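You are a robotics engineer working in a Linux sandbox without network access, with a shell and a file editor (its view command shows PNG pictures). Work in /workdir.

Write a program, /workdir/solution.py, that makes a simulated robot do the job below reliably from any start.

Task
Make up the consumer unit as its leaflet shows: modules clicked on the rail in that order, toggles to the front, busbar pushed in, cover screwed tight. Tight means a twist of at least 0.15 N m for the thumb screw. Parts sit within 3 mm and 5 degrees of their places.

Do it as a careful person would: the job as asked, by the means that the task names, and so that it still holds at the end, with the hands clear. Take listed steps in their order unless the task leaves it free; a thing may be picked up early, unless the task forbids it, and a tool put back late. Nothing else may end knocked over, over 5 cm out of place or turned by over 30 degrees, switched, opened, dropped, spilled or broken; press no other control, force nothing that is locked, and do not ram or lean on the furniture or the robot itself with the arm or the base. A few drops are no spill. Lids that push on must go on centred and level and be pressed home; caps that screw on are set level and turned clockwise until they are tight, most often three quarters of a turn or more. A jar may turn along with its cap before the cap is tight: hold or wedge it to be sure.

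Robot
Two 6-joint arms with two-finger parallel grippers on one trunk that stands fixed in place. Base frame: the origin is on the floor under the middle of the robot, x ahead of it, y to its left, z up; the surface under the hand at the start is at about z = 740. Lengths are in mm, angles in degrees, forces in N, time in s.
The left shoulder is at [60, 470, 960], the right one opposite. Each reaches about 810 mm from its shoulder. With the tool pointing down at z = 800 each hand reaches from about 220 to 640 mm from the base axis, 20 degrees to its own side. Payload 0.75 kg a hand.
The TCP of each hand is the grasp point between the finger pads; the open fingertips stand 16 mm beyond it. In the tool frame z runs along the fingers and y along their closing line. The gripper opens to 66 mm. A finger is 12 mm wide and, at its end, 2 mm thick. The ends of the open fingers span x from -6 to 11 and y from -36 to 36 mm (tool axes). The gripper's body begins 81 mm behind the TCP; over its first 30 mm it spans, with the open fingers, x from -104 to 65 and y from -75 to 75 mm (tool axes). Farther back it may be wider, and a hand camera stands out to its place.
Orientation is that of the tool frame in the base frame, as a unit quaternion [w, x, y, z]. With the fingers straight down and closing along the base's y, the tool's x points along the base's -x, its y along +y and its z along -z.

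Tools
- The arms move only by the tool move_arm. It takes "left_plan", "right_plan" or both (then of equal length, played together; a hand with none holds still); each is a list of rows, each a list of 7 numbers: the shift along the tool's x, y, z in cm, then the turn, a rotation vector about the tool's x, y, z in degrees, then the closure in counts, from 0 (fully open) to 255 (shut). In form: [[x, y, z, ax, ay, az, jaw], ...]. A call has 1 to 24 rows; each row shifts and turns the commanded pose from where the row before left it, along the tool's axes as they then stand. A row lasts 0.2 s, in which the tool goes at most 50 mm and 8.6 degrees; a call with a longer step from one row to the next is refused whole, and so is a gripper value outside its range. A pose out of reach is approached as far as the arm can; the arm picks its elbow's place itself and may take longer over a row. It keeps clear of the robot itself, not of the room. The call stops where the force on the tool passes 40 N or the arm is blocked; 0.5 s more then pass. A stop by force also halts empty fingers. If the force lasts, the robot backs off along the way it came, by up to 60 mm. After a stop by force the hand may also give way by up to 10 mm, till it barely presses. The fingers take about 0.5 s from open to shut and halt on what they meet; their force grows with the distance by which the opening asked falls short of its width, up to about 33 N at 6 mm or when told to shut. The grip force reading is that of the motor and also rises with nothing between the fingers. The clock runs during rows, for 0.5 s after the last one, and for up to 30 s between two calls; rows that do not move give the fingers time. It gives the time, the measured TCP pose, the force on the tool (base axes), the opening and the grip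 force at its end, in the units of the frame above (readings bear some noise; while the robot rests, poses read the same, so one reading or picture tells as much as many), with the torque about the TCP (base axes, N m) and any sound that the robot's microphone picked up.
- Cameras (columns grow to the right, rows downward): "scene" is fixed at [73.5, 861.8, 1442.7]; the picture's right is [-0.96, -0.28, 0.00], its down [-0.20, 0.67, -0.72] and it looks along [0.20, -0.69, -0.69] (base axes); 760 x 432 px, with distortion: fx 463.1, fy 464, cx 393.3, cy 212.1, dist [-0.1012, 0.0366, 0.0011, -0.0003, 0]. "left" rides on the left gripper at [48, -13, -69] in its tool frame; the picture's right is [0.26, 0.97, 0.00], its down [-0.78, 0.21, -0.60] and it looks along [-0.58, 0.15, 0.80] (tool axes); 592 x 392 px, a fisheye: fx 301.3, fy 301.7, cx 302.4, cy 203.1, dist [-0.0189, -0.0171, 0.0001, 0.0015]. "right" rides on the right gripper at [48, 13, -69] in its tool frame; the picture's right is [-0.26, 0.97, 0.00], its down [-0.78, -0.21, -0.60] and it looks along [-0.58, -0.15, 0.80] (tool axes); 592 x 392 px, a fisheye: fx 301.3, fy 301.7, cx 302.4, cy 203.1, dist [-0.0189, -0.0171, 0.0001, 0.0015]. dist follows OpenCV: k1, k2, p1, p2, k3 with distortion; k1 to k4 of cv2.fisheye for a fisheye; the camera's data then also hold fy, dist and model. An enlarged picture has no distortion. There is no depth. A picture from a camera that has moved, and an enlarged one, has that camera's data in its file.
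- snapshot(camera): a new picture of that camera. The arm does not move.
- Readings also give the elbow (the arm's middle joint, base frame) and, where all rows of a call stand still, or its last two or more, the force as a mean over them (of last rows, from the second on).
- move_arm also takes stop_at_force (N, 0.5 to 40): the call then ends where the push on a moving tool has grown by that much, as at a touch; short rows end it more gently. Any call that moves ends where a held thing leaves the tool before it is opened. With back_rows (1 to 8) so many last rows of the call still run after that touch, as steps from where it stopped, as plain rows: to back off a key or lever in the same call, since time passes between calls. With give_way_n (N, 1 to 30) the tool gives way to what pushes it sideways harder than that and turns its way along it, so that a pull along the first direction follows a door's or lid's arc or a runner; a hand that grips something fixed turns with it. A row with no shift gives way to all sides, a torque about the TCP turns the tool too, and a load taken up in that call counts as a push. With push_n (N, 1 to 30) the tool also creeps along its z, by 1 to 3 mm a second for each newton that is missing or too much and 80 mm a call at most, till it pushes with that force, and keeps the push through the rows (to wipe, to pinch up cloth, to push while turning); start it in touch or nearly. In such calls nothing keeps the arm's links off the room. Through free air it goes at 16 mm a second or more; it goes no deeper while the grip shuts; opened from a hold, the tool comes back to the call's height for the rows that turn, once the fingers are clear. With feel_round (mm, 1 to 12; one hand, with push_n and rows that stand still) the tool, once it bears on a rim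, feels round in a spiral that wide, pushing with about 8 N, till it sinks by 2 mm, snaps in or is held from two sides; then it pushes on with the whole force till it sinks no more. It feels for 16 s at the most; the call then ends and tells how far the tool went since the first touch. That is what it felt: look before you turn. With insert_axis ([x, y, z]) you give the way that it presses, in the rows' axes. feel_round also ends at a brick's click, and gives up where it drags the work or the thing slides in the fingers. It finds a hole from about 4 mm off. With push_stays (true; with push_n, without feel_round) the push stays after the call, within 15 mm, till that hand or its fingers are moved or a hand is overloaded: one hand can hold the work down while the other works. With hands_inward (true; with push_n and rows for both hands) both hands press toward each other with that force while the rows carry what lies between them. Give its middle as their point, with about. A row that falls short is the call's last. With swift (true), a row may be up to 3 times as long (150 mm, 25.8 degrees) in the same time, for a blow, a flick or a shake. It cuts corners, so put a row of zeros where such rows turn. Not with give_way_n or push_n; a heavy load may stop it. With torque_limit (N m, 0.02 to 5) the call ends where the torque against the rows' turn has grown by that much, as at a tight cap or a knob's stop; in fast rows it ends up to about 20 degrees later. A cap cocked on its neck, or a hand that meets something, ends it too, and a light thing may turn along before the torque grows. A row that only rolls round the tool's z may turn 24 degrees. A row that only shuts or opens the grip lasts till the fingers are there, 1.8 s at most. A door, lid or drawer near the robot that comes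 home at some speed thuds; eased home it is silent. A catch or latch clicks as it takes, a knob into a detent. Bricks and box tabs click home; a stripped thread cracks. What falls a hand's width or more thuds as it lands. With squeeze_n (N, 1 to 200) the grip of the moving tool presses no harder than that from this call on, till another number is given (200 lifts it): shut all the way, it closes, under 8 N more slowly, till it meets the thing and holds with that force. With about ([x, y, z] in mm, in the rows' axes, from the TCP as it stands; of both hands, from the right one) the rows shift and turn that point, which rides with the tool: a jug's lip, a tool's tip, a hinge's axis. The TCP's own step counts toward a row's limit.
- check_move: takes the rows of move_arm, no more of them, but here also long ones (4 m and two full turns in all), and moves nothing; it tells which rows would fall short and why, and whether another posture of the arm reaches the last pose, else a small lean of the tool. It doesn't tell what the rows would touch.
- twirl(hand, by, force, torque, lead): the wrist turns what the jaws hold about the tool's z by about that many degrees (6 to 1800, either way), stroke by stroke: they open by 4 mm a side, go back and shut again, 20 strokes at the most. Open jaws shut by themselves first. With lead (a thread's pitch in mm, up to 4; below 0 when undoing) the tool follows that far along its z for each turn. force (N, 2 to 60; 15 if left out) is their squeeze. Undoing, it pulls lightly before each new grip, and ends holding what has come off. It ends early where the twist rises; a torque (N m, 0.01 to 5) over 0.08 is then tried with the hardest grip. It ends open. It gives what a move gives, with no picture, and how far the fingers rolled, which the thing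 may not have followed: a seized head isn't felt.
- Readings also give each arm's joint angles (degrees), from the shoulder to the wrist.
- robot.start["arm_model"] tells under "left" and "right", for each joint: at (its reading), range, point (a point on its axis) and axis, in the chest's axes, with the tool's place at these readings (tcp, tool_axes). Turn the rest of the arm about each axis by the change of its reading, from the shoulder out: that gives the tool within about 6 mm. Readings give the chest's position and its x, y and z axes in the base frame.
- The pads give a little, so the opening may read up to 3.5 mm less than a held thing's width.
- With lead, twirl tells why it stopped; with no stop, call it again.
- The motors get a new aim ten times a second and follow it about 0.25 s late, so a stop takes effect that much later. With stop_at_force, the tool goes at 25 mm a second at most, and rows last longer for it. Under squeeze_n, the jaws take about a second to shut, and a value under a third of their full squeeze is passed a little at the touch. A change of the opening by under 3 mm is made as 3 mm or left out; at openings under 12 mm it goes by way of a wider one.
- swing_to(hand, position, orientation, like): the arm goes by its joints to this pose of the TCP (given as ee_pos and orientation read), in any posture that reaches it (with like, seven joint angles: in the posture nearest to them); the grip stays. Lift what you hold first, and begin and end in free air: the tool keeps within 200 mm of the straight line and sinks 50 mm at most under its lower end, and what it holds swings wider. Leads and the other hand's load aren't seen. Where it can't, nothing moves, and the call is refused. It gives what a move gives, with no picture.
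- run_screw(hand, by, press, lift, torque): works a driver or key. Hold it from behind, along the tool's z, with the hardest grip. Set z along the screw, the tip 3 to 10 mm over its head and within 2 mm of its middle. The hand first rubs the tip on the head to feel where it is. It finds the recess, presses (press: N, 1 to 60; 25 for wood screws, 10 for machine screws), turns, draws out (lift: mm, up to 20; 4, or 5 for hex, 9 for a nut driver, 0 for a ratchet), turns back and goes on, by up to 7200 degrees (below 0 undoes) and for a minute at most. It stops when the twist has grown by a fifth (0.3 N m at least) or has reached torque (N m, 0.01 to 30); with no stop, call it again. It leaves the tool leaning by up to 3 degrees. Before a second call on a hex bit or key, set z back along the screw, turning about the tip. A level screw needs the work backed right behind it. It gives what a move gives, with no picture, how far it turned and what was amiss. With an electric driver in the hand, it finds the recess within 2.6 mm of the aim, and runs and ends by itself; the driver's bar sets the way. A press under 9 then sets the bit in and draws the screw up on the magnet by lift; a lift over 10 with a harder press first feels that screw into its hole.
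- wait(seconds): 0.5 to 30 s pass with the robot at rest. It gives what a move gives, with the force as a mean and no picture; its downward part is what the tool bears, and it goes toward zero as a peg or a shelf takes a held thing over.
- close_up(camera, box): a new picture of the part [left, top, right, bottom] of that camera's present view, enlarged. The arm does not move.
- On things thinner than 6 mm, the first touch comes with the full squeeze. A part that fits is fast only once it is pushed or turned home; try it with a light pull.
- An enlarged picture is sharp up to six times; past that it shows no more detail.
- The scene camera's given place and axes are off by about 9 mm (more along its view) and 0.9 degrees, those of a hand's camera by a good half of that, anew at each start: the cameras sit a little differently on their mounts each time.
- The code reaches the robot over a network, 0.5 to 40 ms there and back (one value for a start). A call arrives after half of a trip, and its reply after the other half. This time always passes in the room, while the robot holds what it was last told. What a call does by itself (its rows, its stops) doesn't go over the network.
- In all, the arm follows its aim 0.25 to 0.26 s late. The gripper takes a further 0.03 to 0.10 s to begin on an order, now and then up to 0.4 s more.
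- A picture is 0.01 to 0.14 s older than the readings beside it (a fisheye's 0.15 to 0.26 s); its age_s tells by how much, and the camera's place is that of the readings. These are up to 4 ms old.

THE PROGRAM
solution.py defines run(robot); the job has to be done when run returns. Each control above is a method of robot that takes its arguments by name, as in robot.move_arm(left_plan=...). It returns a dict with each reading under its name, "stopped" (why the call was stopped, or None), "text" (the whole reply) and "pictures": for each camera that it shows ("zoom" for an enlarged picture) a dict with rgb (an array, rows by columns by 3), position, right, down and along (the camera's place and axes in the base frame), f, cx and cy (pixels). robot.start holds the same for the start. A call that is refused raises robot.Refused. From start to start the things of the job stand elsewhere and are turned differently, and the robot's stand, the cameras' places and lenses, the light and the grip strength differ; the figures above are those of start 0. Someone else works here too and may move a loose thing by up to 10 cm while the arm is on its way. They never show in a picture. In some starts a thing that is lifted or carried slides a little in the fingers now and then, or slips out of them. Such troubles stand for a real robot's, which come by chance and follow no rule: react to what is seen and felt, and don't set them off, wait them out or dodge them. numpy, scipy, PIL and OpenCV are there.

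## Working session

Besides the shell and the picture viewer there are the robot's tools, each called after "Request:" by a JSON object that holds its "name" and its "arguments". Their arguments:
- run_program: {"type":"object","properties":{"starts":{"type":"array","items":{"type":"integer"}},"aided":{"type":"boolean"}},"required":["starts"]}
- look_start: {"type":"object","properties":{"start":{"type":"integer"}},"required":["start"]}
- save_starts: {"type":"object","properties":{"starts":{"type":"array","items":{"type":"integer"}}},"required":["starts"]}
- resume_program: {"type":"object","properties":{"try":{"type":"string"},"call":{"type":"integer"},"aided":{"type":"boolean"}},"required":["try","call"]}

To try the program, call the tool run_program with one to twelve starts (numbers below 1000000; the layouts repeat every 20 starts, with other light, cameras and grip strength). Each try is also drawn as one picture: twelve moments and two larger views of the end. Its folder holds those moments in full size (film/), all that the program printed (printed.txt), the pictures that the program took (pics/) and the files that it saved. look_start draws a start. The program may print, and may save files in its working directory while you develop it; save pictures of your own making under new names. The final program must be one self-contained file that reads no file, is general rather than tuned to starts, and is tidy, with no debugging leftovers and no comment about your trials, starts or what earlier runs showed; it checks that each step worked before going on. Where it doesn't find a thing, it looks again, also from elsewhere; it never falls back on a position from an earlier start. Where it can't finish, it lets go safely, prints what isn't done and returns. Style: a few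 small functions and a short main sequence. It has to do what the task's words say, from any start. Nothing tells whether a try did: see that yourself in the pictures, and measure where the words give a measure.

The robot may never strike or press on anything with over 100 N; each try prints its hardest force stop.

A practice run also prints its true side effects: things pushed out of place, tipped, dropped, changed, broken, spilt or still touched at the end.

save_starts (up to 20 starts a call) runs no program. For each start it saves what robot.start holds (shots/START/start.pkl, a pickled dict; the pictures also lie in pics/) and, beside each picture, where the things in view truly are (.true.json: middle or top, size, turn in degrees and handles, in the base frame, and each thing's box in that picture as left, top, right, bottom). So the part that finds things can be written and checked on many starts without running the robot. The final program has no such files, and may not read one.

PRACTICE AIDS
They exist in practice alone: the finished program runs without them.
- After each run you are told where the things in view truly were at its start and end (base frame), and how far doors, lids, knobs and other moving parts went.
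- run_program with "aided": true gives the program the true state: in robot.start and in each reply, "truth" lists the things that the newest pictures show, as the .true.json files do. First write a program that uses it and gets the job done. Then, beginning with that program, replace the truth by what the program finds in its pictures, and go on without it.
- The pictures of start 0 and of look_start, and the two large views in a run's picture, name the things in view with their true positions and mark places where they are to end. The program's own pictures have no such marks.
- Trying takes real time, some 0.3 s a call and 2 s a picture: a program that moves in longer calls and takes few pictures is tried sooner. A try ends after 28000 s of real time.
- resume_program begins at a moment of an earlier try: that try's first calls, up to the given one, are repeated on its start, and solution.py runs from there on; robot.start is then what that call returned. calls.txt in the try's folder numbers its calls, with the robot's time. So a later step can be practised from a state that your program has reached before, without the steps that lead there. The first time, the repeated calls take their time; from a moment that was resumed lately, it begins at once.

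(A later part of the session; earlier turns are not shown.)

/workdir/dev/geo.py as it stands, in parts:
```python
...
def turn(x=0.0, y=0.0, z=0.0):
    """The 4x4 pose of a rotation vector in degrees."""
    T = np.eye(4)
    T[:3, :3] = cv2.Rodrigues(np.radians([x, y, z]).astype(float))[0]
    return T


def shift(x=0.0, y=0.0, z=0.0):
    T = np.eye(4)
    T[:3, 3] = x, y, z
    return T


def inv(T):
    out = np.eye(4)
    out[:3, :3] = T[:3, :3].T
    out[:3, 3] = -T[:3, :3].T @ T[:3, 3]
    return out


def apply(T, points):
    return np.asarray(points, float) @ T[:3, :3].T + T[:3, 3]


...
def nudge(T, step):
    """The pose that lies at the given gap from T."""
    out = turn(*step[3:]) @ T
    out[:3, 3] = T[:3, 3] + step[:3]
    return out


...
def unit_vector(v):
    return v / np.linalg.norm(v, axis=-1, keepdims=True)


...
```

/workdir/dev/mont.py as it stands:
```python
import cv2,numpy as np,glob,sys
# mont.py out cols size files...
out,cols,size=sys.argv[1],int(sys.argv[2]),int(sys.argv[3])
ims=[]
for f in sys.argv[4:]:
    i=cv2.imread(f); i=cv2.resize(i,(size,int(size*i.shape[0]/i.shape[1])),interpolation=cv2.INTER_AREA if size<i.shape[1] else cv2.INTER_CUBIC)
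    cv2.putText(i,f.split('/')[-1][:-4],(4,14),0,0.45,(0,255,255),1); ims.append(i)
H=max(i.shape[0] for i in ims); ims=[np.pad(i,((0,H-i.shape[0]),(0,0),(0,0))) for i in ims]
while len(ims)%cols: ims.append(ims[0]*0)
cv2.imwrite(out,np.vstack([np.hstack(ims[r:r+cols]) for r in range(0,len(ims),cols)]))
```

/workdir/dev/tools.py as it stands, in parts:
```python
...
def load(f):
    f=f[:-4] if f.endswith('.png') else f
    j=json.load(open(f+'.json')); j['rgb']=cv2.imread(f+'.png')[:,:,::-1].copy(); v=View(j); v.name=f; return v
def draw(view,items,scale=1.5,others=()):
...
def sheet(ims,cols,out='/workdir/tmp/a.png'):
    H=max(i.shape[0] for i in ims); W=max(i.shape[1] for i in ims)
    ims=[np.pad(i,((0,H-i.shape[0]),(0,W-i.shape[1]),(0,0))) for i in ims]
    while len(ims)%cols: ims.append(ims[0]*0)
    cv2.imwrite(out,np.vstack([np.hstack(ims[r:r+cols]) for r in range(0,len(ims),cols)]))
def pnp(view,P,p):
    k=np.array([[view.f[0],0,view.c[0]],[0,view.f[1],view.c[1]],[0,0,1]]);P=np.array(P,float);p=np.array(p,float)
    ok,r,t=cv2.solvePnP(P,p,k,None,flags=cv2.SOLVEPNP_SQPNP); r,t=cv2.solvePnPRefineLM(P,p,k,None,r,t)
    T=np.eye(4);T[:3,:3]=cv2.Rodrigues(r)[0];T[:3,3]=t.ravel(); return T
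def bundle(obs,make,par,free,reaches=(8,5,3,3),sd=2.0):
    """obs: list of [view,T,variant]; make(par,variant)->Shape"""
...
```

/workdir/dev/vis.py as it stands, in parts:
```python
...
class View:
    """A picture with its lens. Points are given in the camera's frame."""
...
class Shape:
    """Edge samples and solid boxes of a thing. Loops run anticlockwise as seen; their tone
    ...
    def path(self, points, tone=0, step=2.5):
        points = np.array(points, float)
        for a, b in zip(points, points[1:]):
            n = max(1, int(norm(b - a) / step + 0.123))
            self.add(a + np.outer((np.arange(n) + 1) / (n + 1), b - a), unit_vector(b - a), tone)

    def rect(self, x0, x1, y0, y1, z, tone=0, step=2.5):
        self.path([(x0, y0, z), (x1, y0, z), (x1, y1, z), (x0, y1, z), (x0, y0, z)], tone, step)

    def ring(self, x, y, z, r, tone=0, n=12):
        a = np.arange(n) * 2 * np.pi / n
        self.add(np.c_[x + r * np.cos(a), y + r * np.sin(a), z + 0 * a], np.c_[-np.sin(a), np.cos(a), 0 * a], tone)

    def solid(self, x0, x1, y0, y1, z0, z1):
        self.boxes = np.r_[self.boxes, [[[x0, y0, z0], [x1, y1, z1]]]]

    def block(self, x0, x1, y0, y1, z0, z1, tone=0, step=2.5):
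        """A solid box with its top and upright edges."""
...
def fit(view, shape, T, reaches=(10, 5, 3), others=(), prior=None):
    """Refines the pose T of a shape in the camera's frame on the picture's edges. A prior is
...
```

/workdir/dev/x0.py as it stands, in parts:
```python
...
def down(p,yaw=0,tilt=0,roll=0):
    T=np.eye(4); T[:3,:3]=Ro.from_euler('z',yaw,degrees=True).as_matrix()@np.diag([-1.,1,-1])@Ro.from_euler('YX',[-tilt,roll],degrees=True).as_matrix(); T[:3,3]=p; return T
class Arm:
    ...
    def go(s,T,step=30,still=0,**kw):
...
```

View /workdir/tmp/a.png

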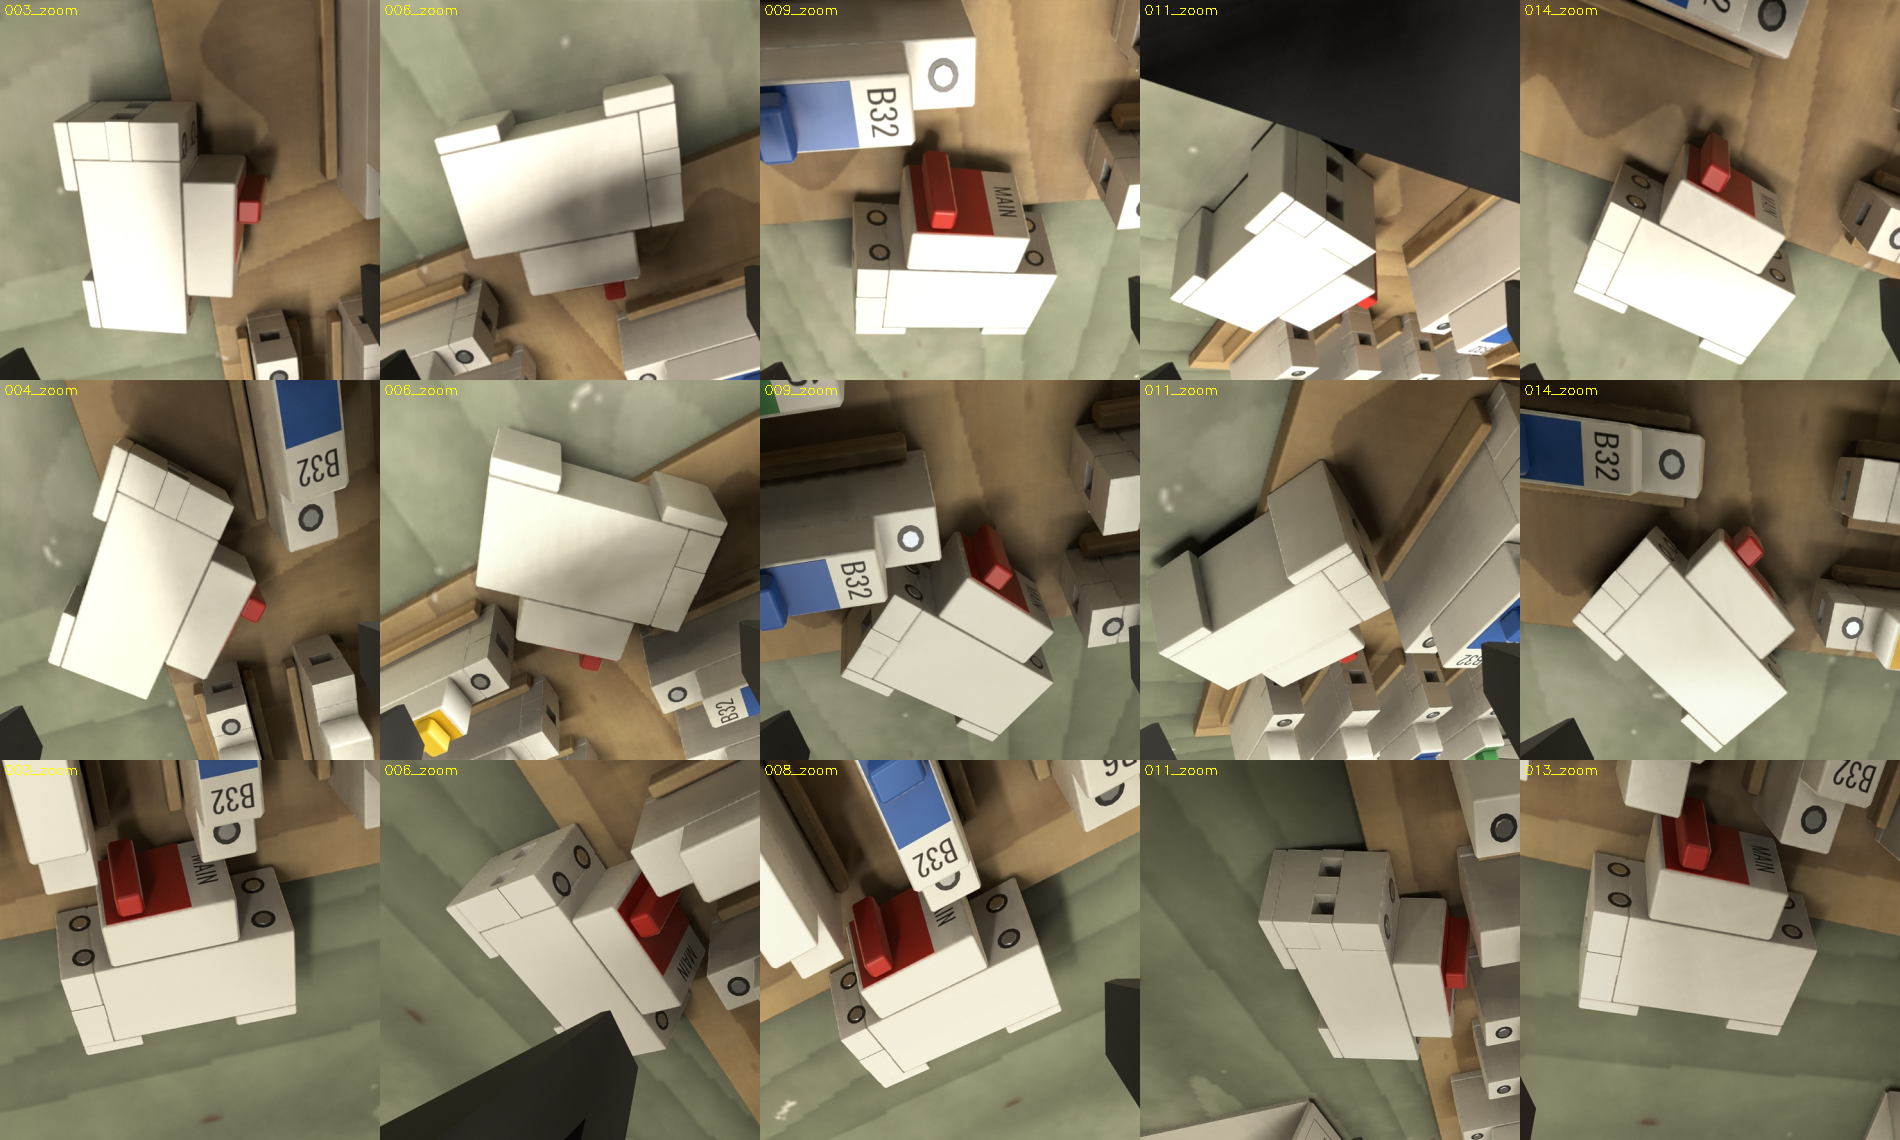

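```bash
cd /workdir; cat > tmp/mod.py <<'EOF'
import sys; sys.path.insert(0,'dev')
from tools import *
D='runs/007_start0/pics/'
def make(p,var):
    s=Shape(); g=type('o',(),p)
    w=g.w2 if var==2 else g.w1
    s.block(-w,w,-41,41,g.fz,g.sz)
    s.block(-w,w,-g.ny,g.ny,g.sz,g.nz)
    for a in (-1,1):
        s.solid(-w,w,*sorted([a*g.fy,a*41]),0,g.fz)
        for x in (-w,w): s.path([(x,a*41,g.fz),(x,a*41,0),(x,a*g.fy,0),(x,a*g.fy,g.fz),(x,0,g.fz)])
        s.path([(-w,a*41,0),(w,a*41,0)]); s.path([(-w,a*g.fy,0),(w,a*g.fy,0)])
    for x in ((-9,9) if var==2 else (0,)):
        s.path([(x-g.hw,-41,g.h0),(x+g.hw,-41,g.h0),(x+g.hw,-41,g.h1),(x-g.hw,-41,g.h1),(x-g.hw,-41,g.h0)],-1,1.5)
        if var:
            for y in (g.ra,g.rb): s.ring(x,y,g.sz+.1,g.rr,-1)
    if var:
        s.rect(-w+g.lm,w-g.lm,g.l0,g.l1,g.nz,-1,2)
        s.block(-w+g.tm,w-g.tm,g.t0,g.t1,g.nz,g.tz,0,2)
    return s
par=dict(w1=8.7,w2=17.7,fz=5,sz=46,ny=22.5,nz=63.5,fy=19,hw=4,h0=20,h1=28,ra=-32.5,rb=32.5,rr=4.3,lm=1,l0=-21,l1=9,tm=2,t0=-15,t1=-7,tz=72)
w=17.7;h=46
Q=[[w,-41,h],[-w,-41,h],[-w,41,h],[w,41,h]]
obs=[]
def best(v,T0,var,n=40,sd=[3,3,3,1,1,1]):
    rng=np.random.default_rng(0); s=make(par,var)
    b=max((fit(v,s,nudge(T0,rng.normal(size=6)*sd),(24,12,6,3)) for k in range(n)),key=lambda r:r[1]*r[2]**.3); print(v.name[-20:],var,b[1:]); return b[0]
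for n,p in (('037',[(421,165),(521,304),(256,526),(158,425)]),('035',[(174,147),(352,97),(418,450),(288,482)])):
    v=load(D+n+'_zoom'); obs.append([v,best(v,pnp(v,Q,p),2,8),2])
v=load(D+'047_zoom'); obs.append([v,best(v,pnp(v,[Q[0],Q[1],Q[2],Q[3],[17.7,22.5,63.5],[-17.7,22.5,63.5]],[(140,178),(302,175),(346,485),(233,487),(196,468),(326,463)]),2,8),2])
w=8.7;Q=[[w,-41,h],[-w,-41,h],[-w,41,h],[w,41,h],[w,22.5,63.5],[-w,22.5,63.5],[w,-41,0]]
v=load(D+'042_zoom'); obs.append([v,best(v,pnp(v,[Q[0],Q[1],Q[3],Q[4],[w,-22.5,63.5],[-w,-22.5,63.5]],[(382,180),(439,250),(88,361),(136,400),(303,290),(361,365)]),1,8),1])
v=load(D+'045_zoom'); obs.append([v,best(v,pnp(v,[Q[0],Q[1],Q[3],Q[4],[w,-22.5,63.5],[-w,-22.5,63.5]],[(480,285),(523,342),(243,438),(281,463),(417,380),(462,443)]),1,8),1])
v=load(D+'040_zoom'); obs.append([v,best(v,pnp(v,[Q[0],Q[1],Q[4],Q[5],[w,-22.5,63.5],[-w,-22.5,63.5]],[(73,241),(143,196),(242,483),(304,457),(133,372),(212,330)]),1,8),1])
obs.append([v,best(v,pnp(v,[Q[0],Q[1],Q[4],Q[5],[w,-22.5,63.5],[-w,-22.5,63.5]],[(284,124),(364,81),(433,403),(507,373),(347,266),(438,218)]),0,8),0])
k=592/380;w=17.7
for f,pts in (('008_start13/pics/006',[(42,158),(292,77),(303,219),(92,259),(153,294),(259,277)]),('008_start13/pics/014',[(90,226),(262,362),(245,297),(94,163),(164,148),(240,233)][:0]),('008_start6/pics/006',None),('008_start9/pics/013',None),('008_start9/pics/011',None)):
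    pass
for f,P,pts in (('008_start13/pics/006',[[w,41,0],[w,-41,0],[w,-41,46],[w,41,46],[w,22.5,63.5],[w,-22.5,63.5]],[(58,141),(293,88),(303,219),(92,259),(153,294),(259,277)]),
  ('008_start6/pics/006',[[w,41,0],[w,-41,0],[w,-41,46],[w,41,46],[w,22.5,63.5],[w,-22.5,63.5]],[(111,80),(346,143),(298,251),(96,206),(136,259),(243,280)]),
  ('008_start9/pics/013',[[w,41,0],[w,-41,0],[w,-41,46],[w,41,46],[w,22.5,63.5],[w,-22.5,63.5]],[(259,274),(60,245),(67,154),(296,190),(261,174),(129,158)]),
  ('008_start9/pics/011',[[w,41,0],[w,-41,0],[w,-41,46],[w,41,46],[w,22.5,63.5],[w,-22.5,63.5]],[(190,296),(119,160),(249,165),(278,299),(312,277),(301,201)])):
    v=load('runs/'+f+'_zoom'); obs.append([v,best(v,pnp(v,P,np.array(pts)*k),2,8,[1,1,1,1,1,1]),2])
par=bundle(obs,make,par,list(par),(8,6,5,4,3,3))
sheet([cv2.resize(draw(v,[(make(par,var),T)],1),(470,470),interpolation=cv2.INTER_AREA) for v,T,var in obs],4)
EOF
time python3 tmp/mod.py
```

```text
start0/pics/037_zoom 2 (np.float64(0.7918032134308952), 334)
start0/pics/035_zoom 2 (np.float64(0.7390695515996515), 353)
start0/pics/047_zoom 2 (np.float64(0.7419275709451056), 425)
start0/pics/042_zoom 1 (np.float64(0.5425036855781615), 318)
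start0/pics/045_zoom 1 (np.float64(0.626620217529719), 318)
start0/pics/040_zoom 1 (np.float64(0.6110935090560999), 308)
start0/pics/040_zoom 0 (np.float64(0.7054730184390442), 214)
tart13/pics/006_zoom 2 (np.float64(0.6411695684151395), 206)
start6/pics/006_zoom 2 (np.float64(0.6119744300887414), 253)
start9/pics/013_zoom 2 (np.float64(0.5434743532390632), 443)
start9/pics/011_zoom 2 (np.float64(0.6483801058431765), 390)
w1=8.54, w2=17.73, fz=5.47, sz=43.54, ny=22.31, nz=63.08, fy=18.16, hw=4.72, h0=19.62, h1=26.67, ra=-31.99, rb=32.41, rr=4.13, lm=1.02, l0=-20.38, l1=8.40, tm=2.42, t0=-15.15, t1=-7.66, tz=71.87
real	0m4.415s
user	0m6.410s
sys	0m0.144s
```

View /workdir/tmp/a.png

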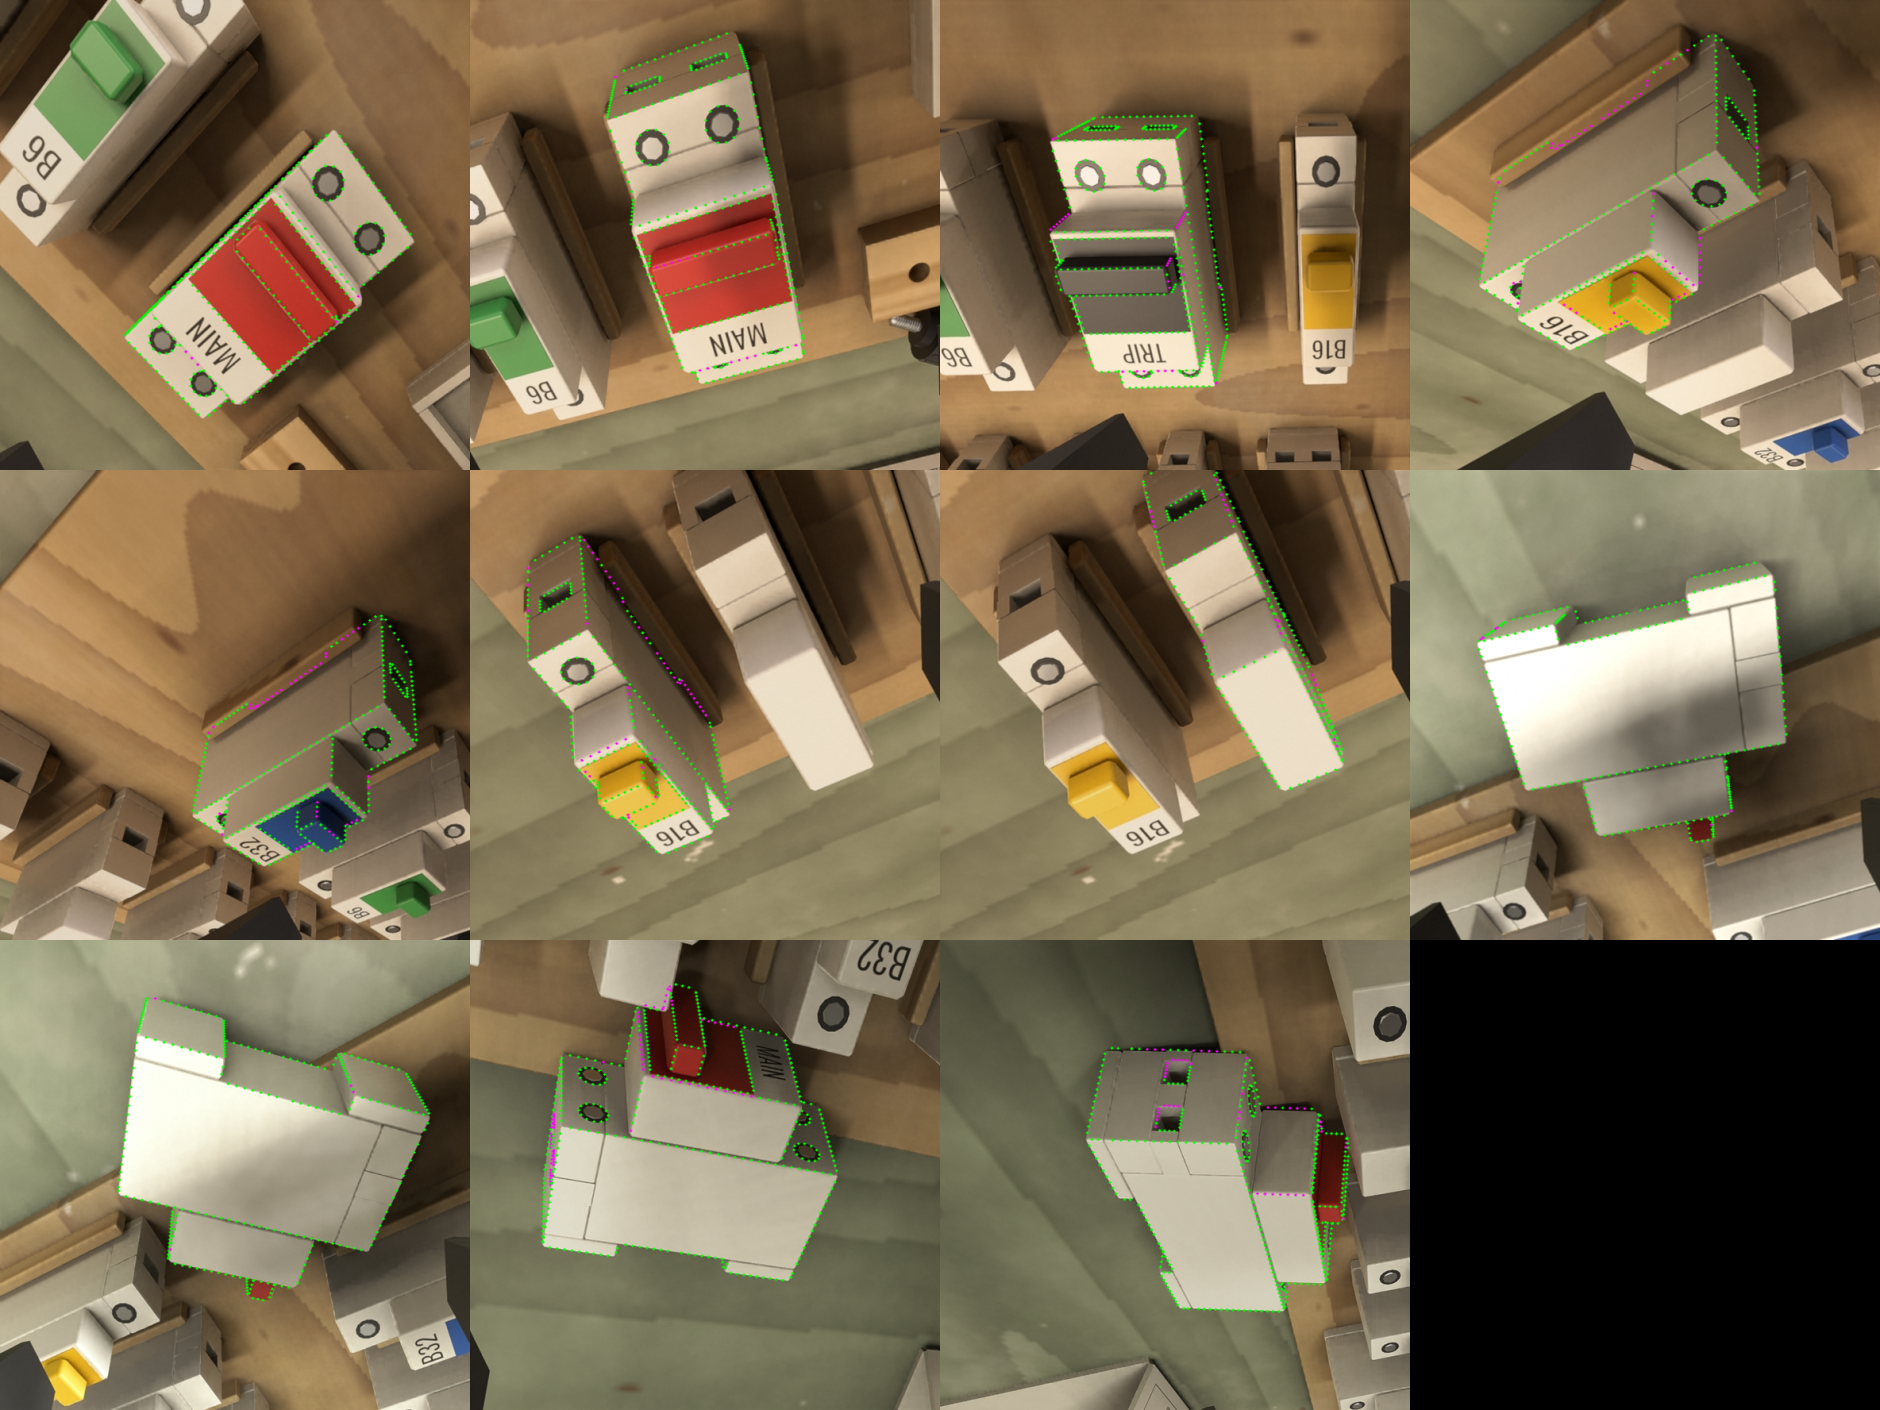

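```bash
cd /workdir; cat > tmp/cov.py <<'EOF'
import sys; sys.path.insert(0,'dev')
from tools import *
D='runs/007_start0/pics/'
def make(p,var):
    s=Shape(); g=type('o',(),p); H=42
    s.rect(-125,125,-95,95,H,.5,5); s.rect(-125,125,-95,95,g.z0,0,5)
    s.solid(-125,125,-95,g.w0,g.z0,H); s.solid(-125,125,g.w1,95,g.z0,H)
    s.rect(-g.wx,g.wx,g.w0,g.w1,H,-.5,5)
    for a in (-1,1):
        s.solid(*sorted([a*g.wx,a*125]),-95,95,g.z0,H)
        s.ring(a*g.hx,g.hy,H,g.hr,-1)
        s.block(*sorted([a*g.a0,a*g.a1]),g.b0,g.b1,H,g.hz,-.5)
        s.rect(*sorted([a*g.a0,a*g.a1]),g.b0,g.b1,H+.3,-.5)
    s.rect(-g.lx,g.lx,g.l0,g.l1,H,-1,4)
    return s
par=dict(z0=0,w0=-8.5,w1=39,wx=101,hx=85,hy=-72,hr=4.5,a0=112,a1=122,b0=-18,b1=25,hz=56,lx=55,l0=-67,l1=-53)
H=42;obs=[]
v=load(D+'028_zoom'); obs.append([v,pnp(v,[[125,-95,H],[-125,-95,H],[-125,95,H],[85,-72,H],[-85,-72,H]],[(119,105),(534,204),(440,489),(185,168),(460,231)]),0])
v=load(D+'031_zoom'); obs.append([v,pnp(v,[[-125,95,H],[125,95,H],[85,-72,H],[-85,-72,H]],[(545,162),(346,497),(158,389),(227,105)]),0])
C=shift(317,448,749)@turn(z=-91)
rng=np.random.default_rng(0)
for f in ('runs/002_start0/pics/004_zoom',D+'008_zoom',D+'003_zoom'):
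    v=load(f); T0=inv(v.read)@(C if '002' in f else obs[0][0].read@obs[0][1])
    b=max((fit(v,make(par,0),nudge(T0,rng.normal(size=6)*[8,8,8,1,1,1]),(30,15,8,4,3)) for k in range(30)),key=lambda r:r[1]); print(b[1:]); obs.append([v,b[0],0])
obs=obs[:4]
par=bundle(obs,make,par,list(par),(8,6,5,4,3,3))
ims=[cv2.resize(draw(v,[(make(par,var),T)],1),None,fx=.8,fy=.8,interpolation=cv2.INTER_AREA) for v,T,var in obs[:3]]
def make(p,var):
    s=Shape(); g=type('o',(),p)
    s.block(-65,65,-g.w,g.w,0,14); s.rect(-65,65,-g.w,g.w,0)
    for i in range(7):
        x=g.x0+g.p*(i-3); s.path([(x+g.tw,g.w,g.tz),(x+g.tw,g.tl,g.tz),(x-g.tw,g.tl,g.tz),(x-g.tw,g.w,g.tz)],0,1.5)
    return s
par=dict(w=6,x0=0,p=18,tw=2.3,tz=8,tl=18)
Q=[[65,-6,14],[-65,-6,14],[-65,6,14],[65,6,14]]; obs=[]
v=load(D+'021_zoom'); obs.append([v,pnp(v,Q,[(93,283),(513,367),(503,411),(89,330)]),0])
v=load(D+'023_zoom'); obs.append([v,pnp(v,Q,[(231,503),(309,105),(363,117),(262,509)]),0])
B=obs[0][0].read@obs[0][1]
for f in (D+'003_zoom',D+'006_zoom','runs/002_start0/pics/001_zoom','runs/002_start0/pics/003_zoom'):
    v=load(f); T0=inv(v.read)@B
    b=max((fit(v,make(par,0),nudge(T0,rng.normal(size=6)*[8,8,8,1,1,1]),(20,10,4,3),prior=(T0,(20,20,20,2,2,2))) for k in range(60)),key=lambda r:r[1]); print(b[1:]); obs.append([v,b[0],0])
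par=bundle(obs,make,par,list(par),(8,6,5,4,3,3))
ims+=[cv2.resize(draw(v,[(make(par,var),T)],1),None,fx=.8,fy=.8,interpolation=cv2.INTER_AREA) for v,T,var in obs]
sheet(ims,3)
EOF
time python3 tmp/cov.py
```

```text
(np.float64(0.8249871377415017), 593)
(np.float64(0.7589212959395087), 222)
(np.float64(0.7036363558247644), 180)
z0=0.87(±0.2), w0=-9.36, w1=39.01, wx=100.62, hx=84.83, hy=-71.90, hr=3.74, a0=112.24, a1=122.12, b0=-18.16, b1=23.98, hz=57.37, lx=54.70, l0=-66.74, l1=-53.30
(np.float64(0.8672497438151605), 302)
(np.float64(0.8291450885607277), 271)
(np.float64(0.8832680516428566), 291)
(np.float64(0.9018869605673752), 288)
w=6.75, x0=-0.05, p=18.11, tw=1.99, tz=7.92, tl=16.30
real	0m6.811s
user	0m6.723s
sys	0m0.155s
```

View /workdir/tmp/a.png

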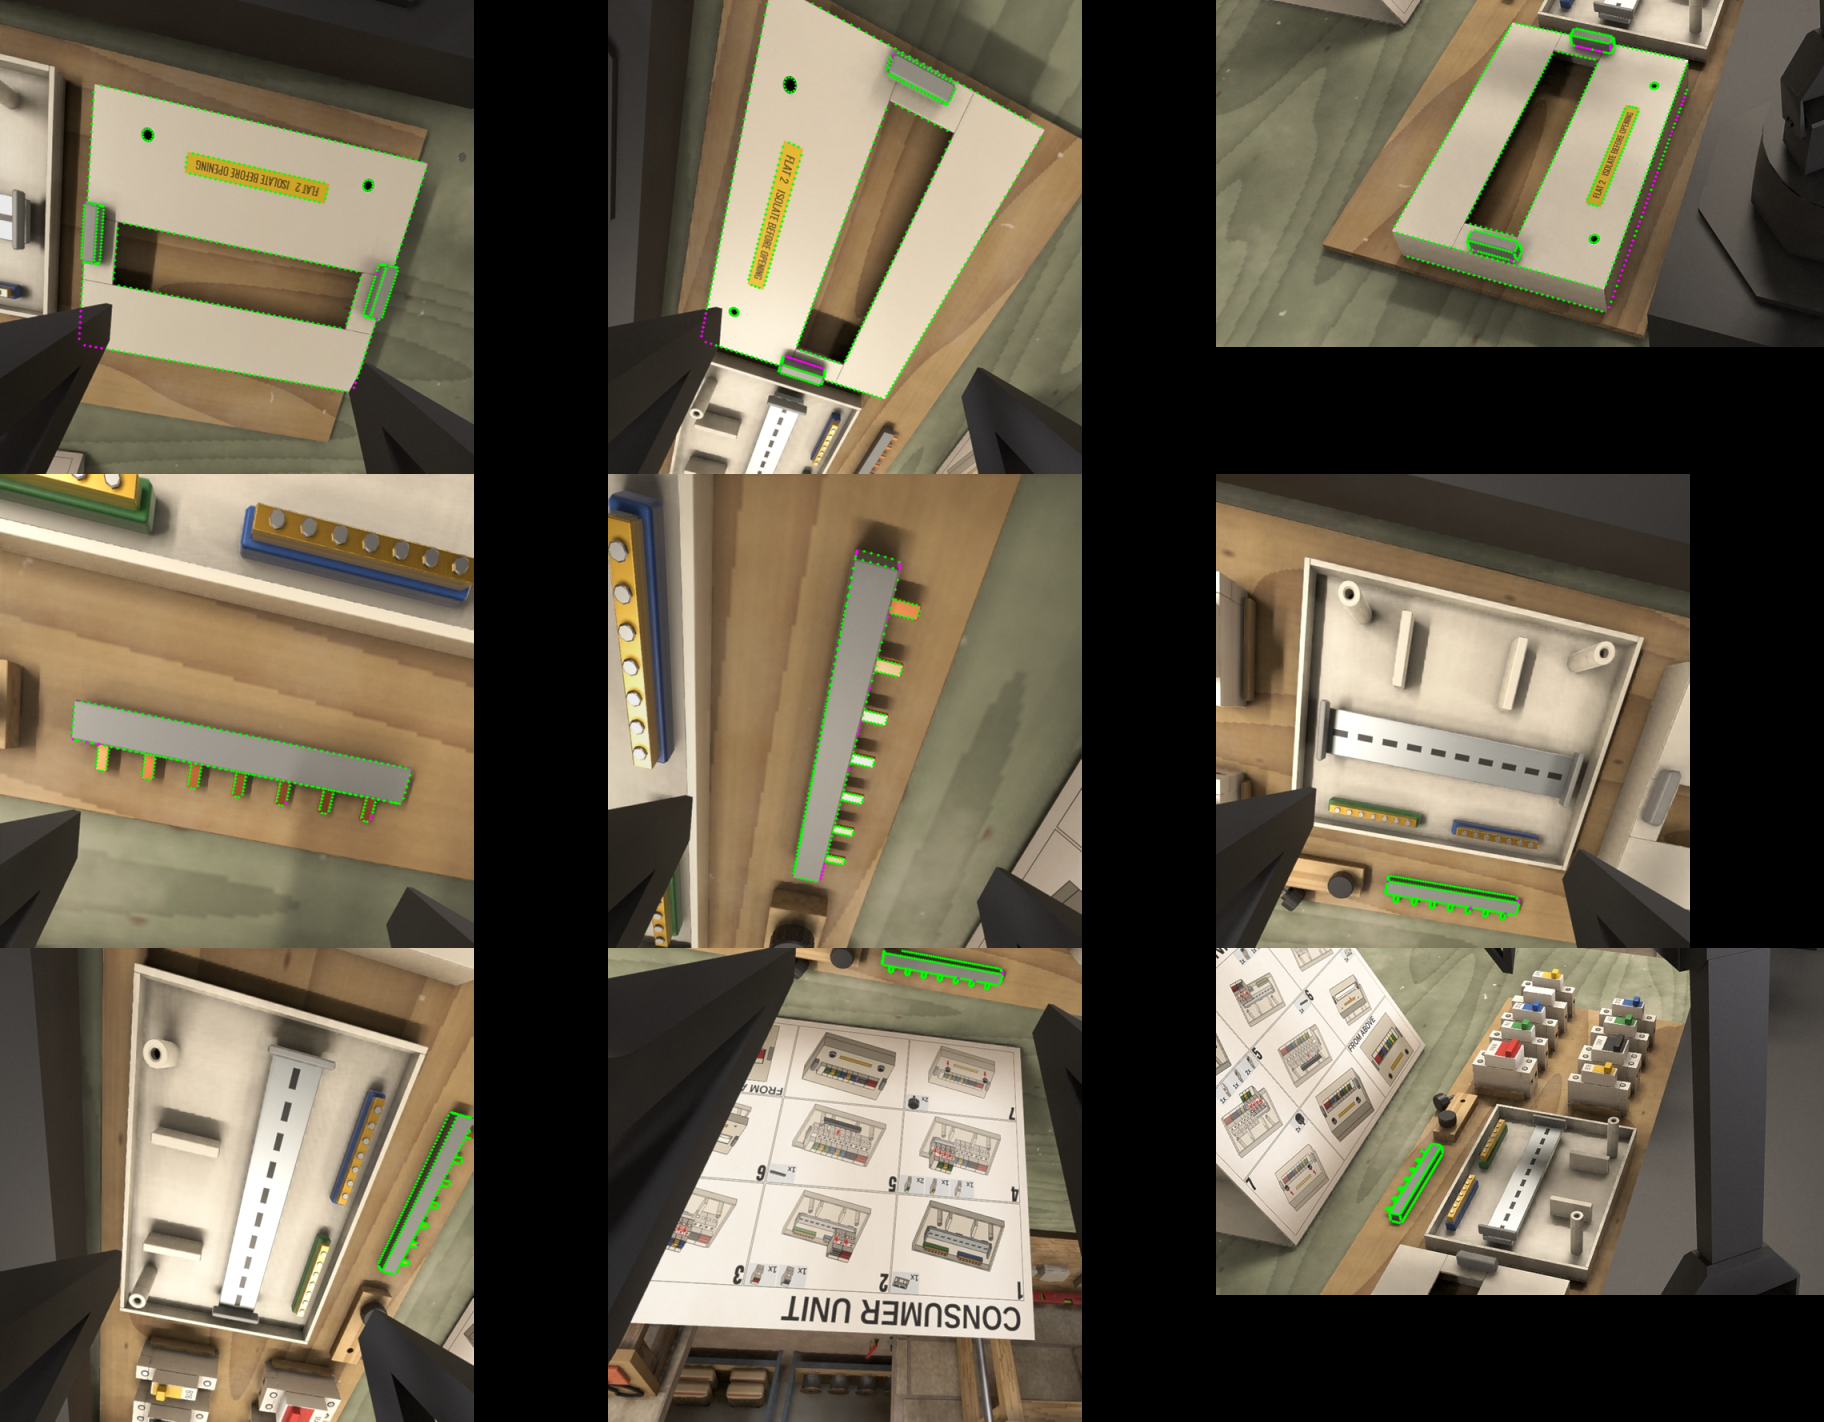

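```bash
cd /workdir
cat > dev/kin.py <<'EOF'
from geo import *


class Chain:
    """The six turning joints of an arm, from the robot's arm model."""
    JOINTS = [0, 1, 3, 4, 5, 6]

    def __init__(self, start, hand):
        model = start['arm_model'][hand]
        chest = shift(*start['chest position'])
        chest[:3, :3] = np.transpose(start['chest axes'])
        self.home = np.array(model['at'])[self.JOINTS]
        self.range = np.array(model['range'])[self.JOINTS]
        self.points = apply(chest, np.array(model['point'])[self.JOINTS])
        self.axes = unit_vector(np.array(model['axis'])[self.JOINTS] @ chest[:3, :3].T)
        tool = shift(*model['tcp'])
        tool[:3, :3] = Rotation.from_matrix(np.transpose(model['tool_axes'])).as_matrix()
        self.tool = chest @ tool

    def forward(self, q):
        """The tool's pose, and its gap per degree of each joint."""
        T, points, axes = np.eye(4), [], []
        for point, axis, angle in zip(self.points, self.axes, q - self.home):
            points.append(apply(T, point))
            axes.append(T[:3, :3] @ axis)
            step = turn(*(axis * angle))
            step[:3, 3] = point - step[:3, :3] @ point
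            T = T @ step
        T = T @ self.tool
        return T, np.c_[np.radians(np.cross(axes, T[:3, 3] - np.array(points))), axes].T
EOF
python3 - <<'EOF'
import sys; sys.path.insert(0,'/workdir/dev')
from tools import *
from kin import *
for i in (0,1,2):
    d=pickle.load(open(f'/workdir/shots/{i}/start.pkl','rb'))
    for h in ('left','right'):
        c=Chain(d,h); T,J=c.forward(np.array([0,0,90.,0,0,0])); 
        q=np.array([0,0,90.,0,0,0]); P=[];Tt=np.eye(4)
        for point, axis, angle in zip(c.points, c.axes, q - c.home):
            P.append(np.r_[apply(Tt,point),Tt[:3,:3]@axis]); s=turn(*(axis*angle)); s[:3,3]=point-s[:3,:3]@point; Tt=Tt@s
        print(h,T[:3].round(3).tolist())
        if i==0: print(np.array(P))
        p=d[h]; v=View(p); q=d[h+'_orientation']; Tt=shift(*d[h+'_ee_pos']); Tt[:3,:3]=Rotation.from_quat([*q[1:],q[0]]).as_matrix()
        print('   cam in tool',(inv(c.tool)@v.read)[:3].round(3).tolist(),v.f,v.c,v.k)
EOF
cat > solution.py <<'EOF'
import sys; sys.path.insert(0,'/workdir/dev')
from x0 import *
def run(robot):
    a=Arm(robot,'left'); b=Arm(robot,'right')
    a.go(down([330,330,900],0,-20)); b.go(down([330,-330,900],0,-20))
    for arm in (a,b):
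        for jaw in (0,90,170,255):
            arm.jaw=jaw; r=arm.go(arm.cmd,still=4); print(arm.h,jaw,r[arm.h+'_grip_width'],r[arm.h+'_grip_force'])
            robot.close_up(camera=arm.h,box=[150,90,450,390])
        robot.snapshot(camera=arm.h)
EOF
```

```text
left [[0.001, -0.0, 1.0, 619.41], [-0.001, 1.0, 0.0, 470.001], [-1.0, -0.001, 0.001, 1259.912]]
[[  60.    470.    911.9     0.      0.     -1.  ]
 [  60.    470.    959.9     0.      1.      0.  ]
 [ 119.57  469.95 1259.86    0.      1.      0.  ]
 [ 319.58  469.99 1259.89   -1.      0.      0.  ]
 [ 419.59  470.01 1259.91   -0.      1.      0.  ]
 [ 524.4   470.06 1259.89   -1.     -0.      0.  ]]Traceback (most recent call last):
  File "<stdin>", line 13, in <module>
KeyError: 'left'
```

Request:
{"name": "run_program", "arguments": {"starts": [0]}}

```text
start 0: the program ran to its end; ended at 18 s after 20 calls; force stops 0; side effects: none; picture: runs/009_start0/film.png
truly, at the start (base frame, mm): consumer unit middle [303.0, 163.0, 779.0], turned -91.0 degrees; comb busbar middle [453.0, 191.0, 756.0], turned -91.0 degrees; unit cover middle [317.0, 448.0, 778.0], turned -91.0 degrees; red main switch middle [406.0, -28.0, 785.0], turned -91.0 degrees; black trip switch middle [270.0, -77.0, 785.0], turned -91.0 degrees; blue breaker middle [404.0, -138.0, 785.0], turned -91.0 degrees; yellow breaker middle [403.0, -233.0, 785.0], turned -91.0 degrees; blue breaker middle [269.0, -187.0, 785.0], turned -91.0 degrees; green breaker middle [405.0, -88.0, 785.0], turned -91.0 degrees; yellow breaker middle [271.0, -17.0, 785.0], turned -91.0 degrees; green breaker middle [269.0, -137.0, 785.0], turned -91.0 degrees; blank module middle [404.0, -188.0, 781.0], turned -91.0 degrees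; thumb screw middle [447.0, 86.0, 765.0], turned -91.0 degrees; thumb screw middle [471.0, 34.0, 760.0], turned -124.0 degrees; consumer unit kit board middle [333.0, 163.0, 751.0], turned -91.0 degrees; consumer unit leaflet middle [649.0, 110.0, 873.0], turned -89.0 degrees
truly, at the end (base frame, mm): consumer unit middle [303.0, 163.0, 779.0], turned -91.0 degrees; comb busbar middle [453.0, 191.0, 756.0], turned -91.0 degrees; unit cover middle [317.0, 448.0, 778.0], turned -91.0 degrees; red main switch middle [406.0, -28.0, 785.0], turned -91.0 degrees; black trip switch middle [270.0, -77.0, 785.0], turned -91.0 degrees; blue breaker middle [404.0, -138.0, 785.0], turned -91.0 degrees; yellow breaker middle [403.0, -233.0, 785.0], turned -91.0 degrees; blue breaker middle [269.0, -187.0, 785.0], turned -91.0 degrees; green breaker middle [405.0, -88.0, 785.0], turned -91.0 degrees; yellow breaker middle [271.0, -17.0, 785.0], turned -91.0 degrees; green breaker middle [269.0, -137.0, 785.0], turned -91.0 degrees; blank module middle [404.0, -188.0, 781.0], turned -91.0 degrees; thumb screw middle [447.0, 86.0, 765.0], turned -91.0 degrees; thumb screw middle [471.0, 34.0, 760.0], turned -124.0 degrees; consumer unit kit board middle [333.0, 163.0, 751.0], turned -91.0 degrees; consumer unit leaflet middle [649.0, 110.0, 873.0], turned -89.0 degrees
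left 0 65.9 0.1
left 90 42.9 0.1
left 170 21.9 0.0
left 255 0.0 25.1
right 0 65.9 0.1
right 90 42.9 0.1
right 170 21.9 0.0
right 255 0.0 25.7
```

```bash
cd /workdir; d=$(ls -d runs/* | tail -1); python3 - <<EOF
import cv2,glob,numpy as np
f=sorted(glob.glob('$d/pics/*zoom.png')); print(f)
ims=[(255*(cv2.imread(x)/255.)**.55).astype(np.uint8) for x in f]
cv2.imwrite('tmp/a.png',np.vstack([np.hstack([ims[0],ims[2],ims[3]]),np.hstack([ims[4],ims[6],ims[7]])]))
EOF
```

```text
['runs/009_start0/pics/005_zoom.png', 'runs/009_start0/pics/007_zoom.png', 'runs/009_start0/pics/009_zoom.png', 'runs/009_start0/pics/012_zoom.png', 'runs/009_start0/pics/015_zoom.png', 'runs/009_start0/pics/017_zoom.png', 'runs/009_start0/pics/020_zoom.png', 'runs/009_start0/pics/022_zoom.png']
```

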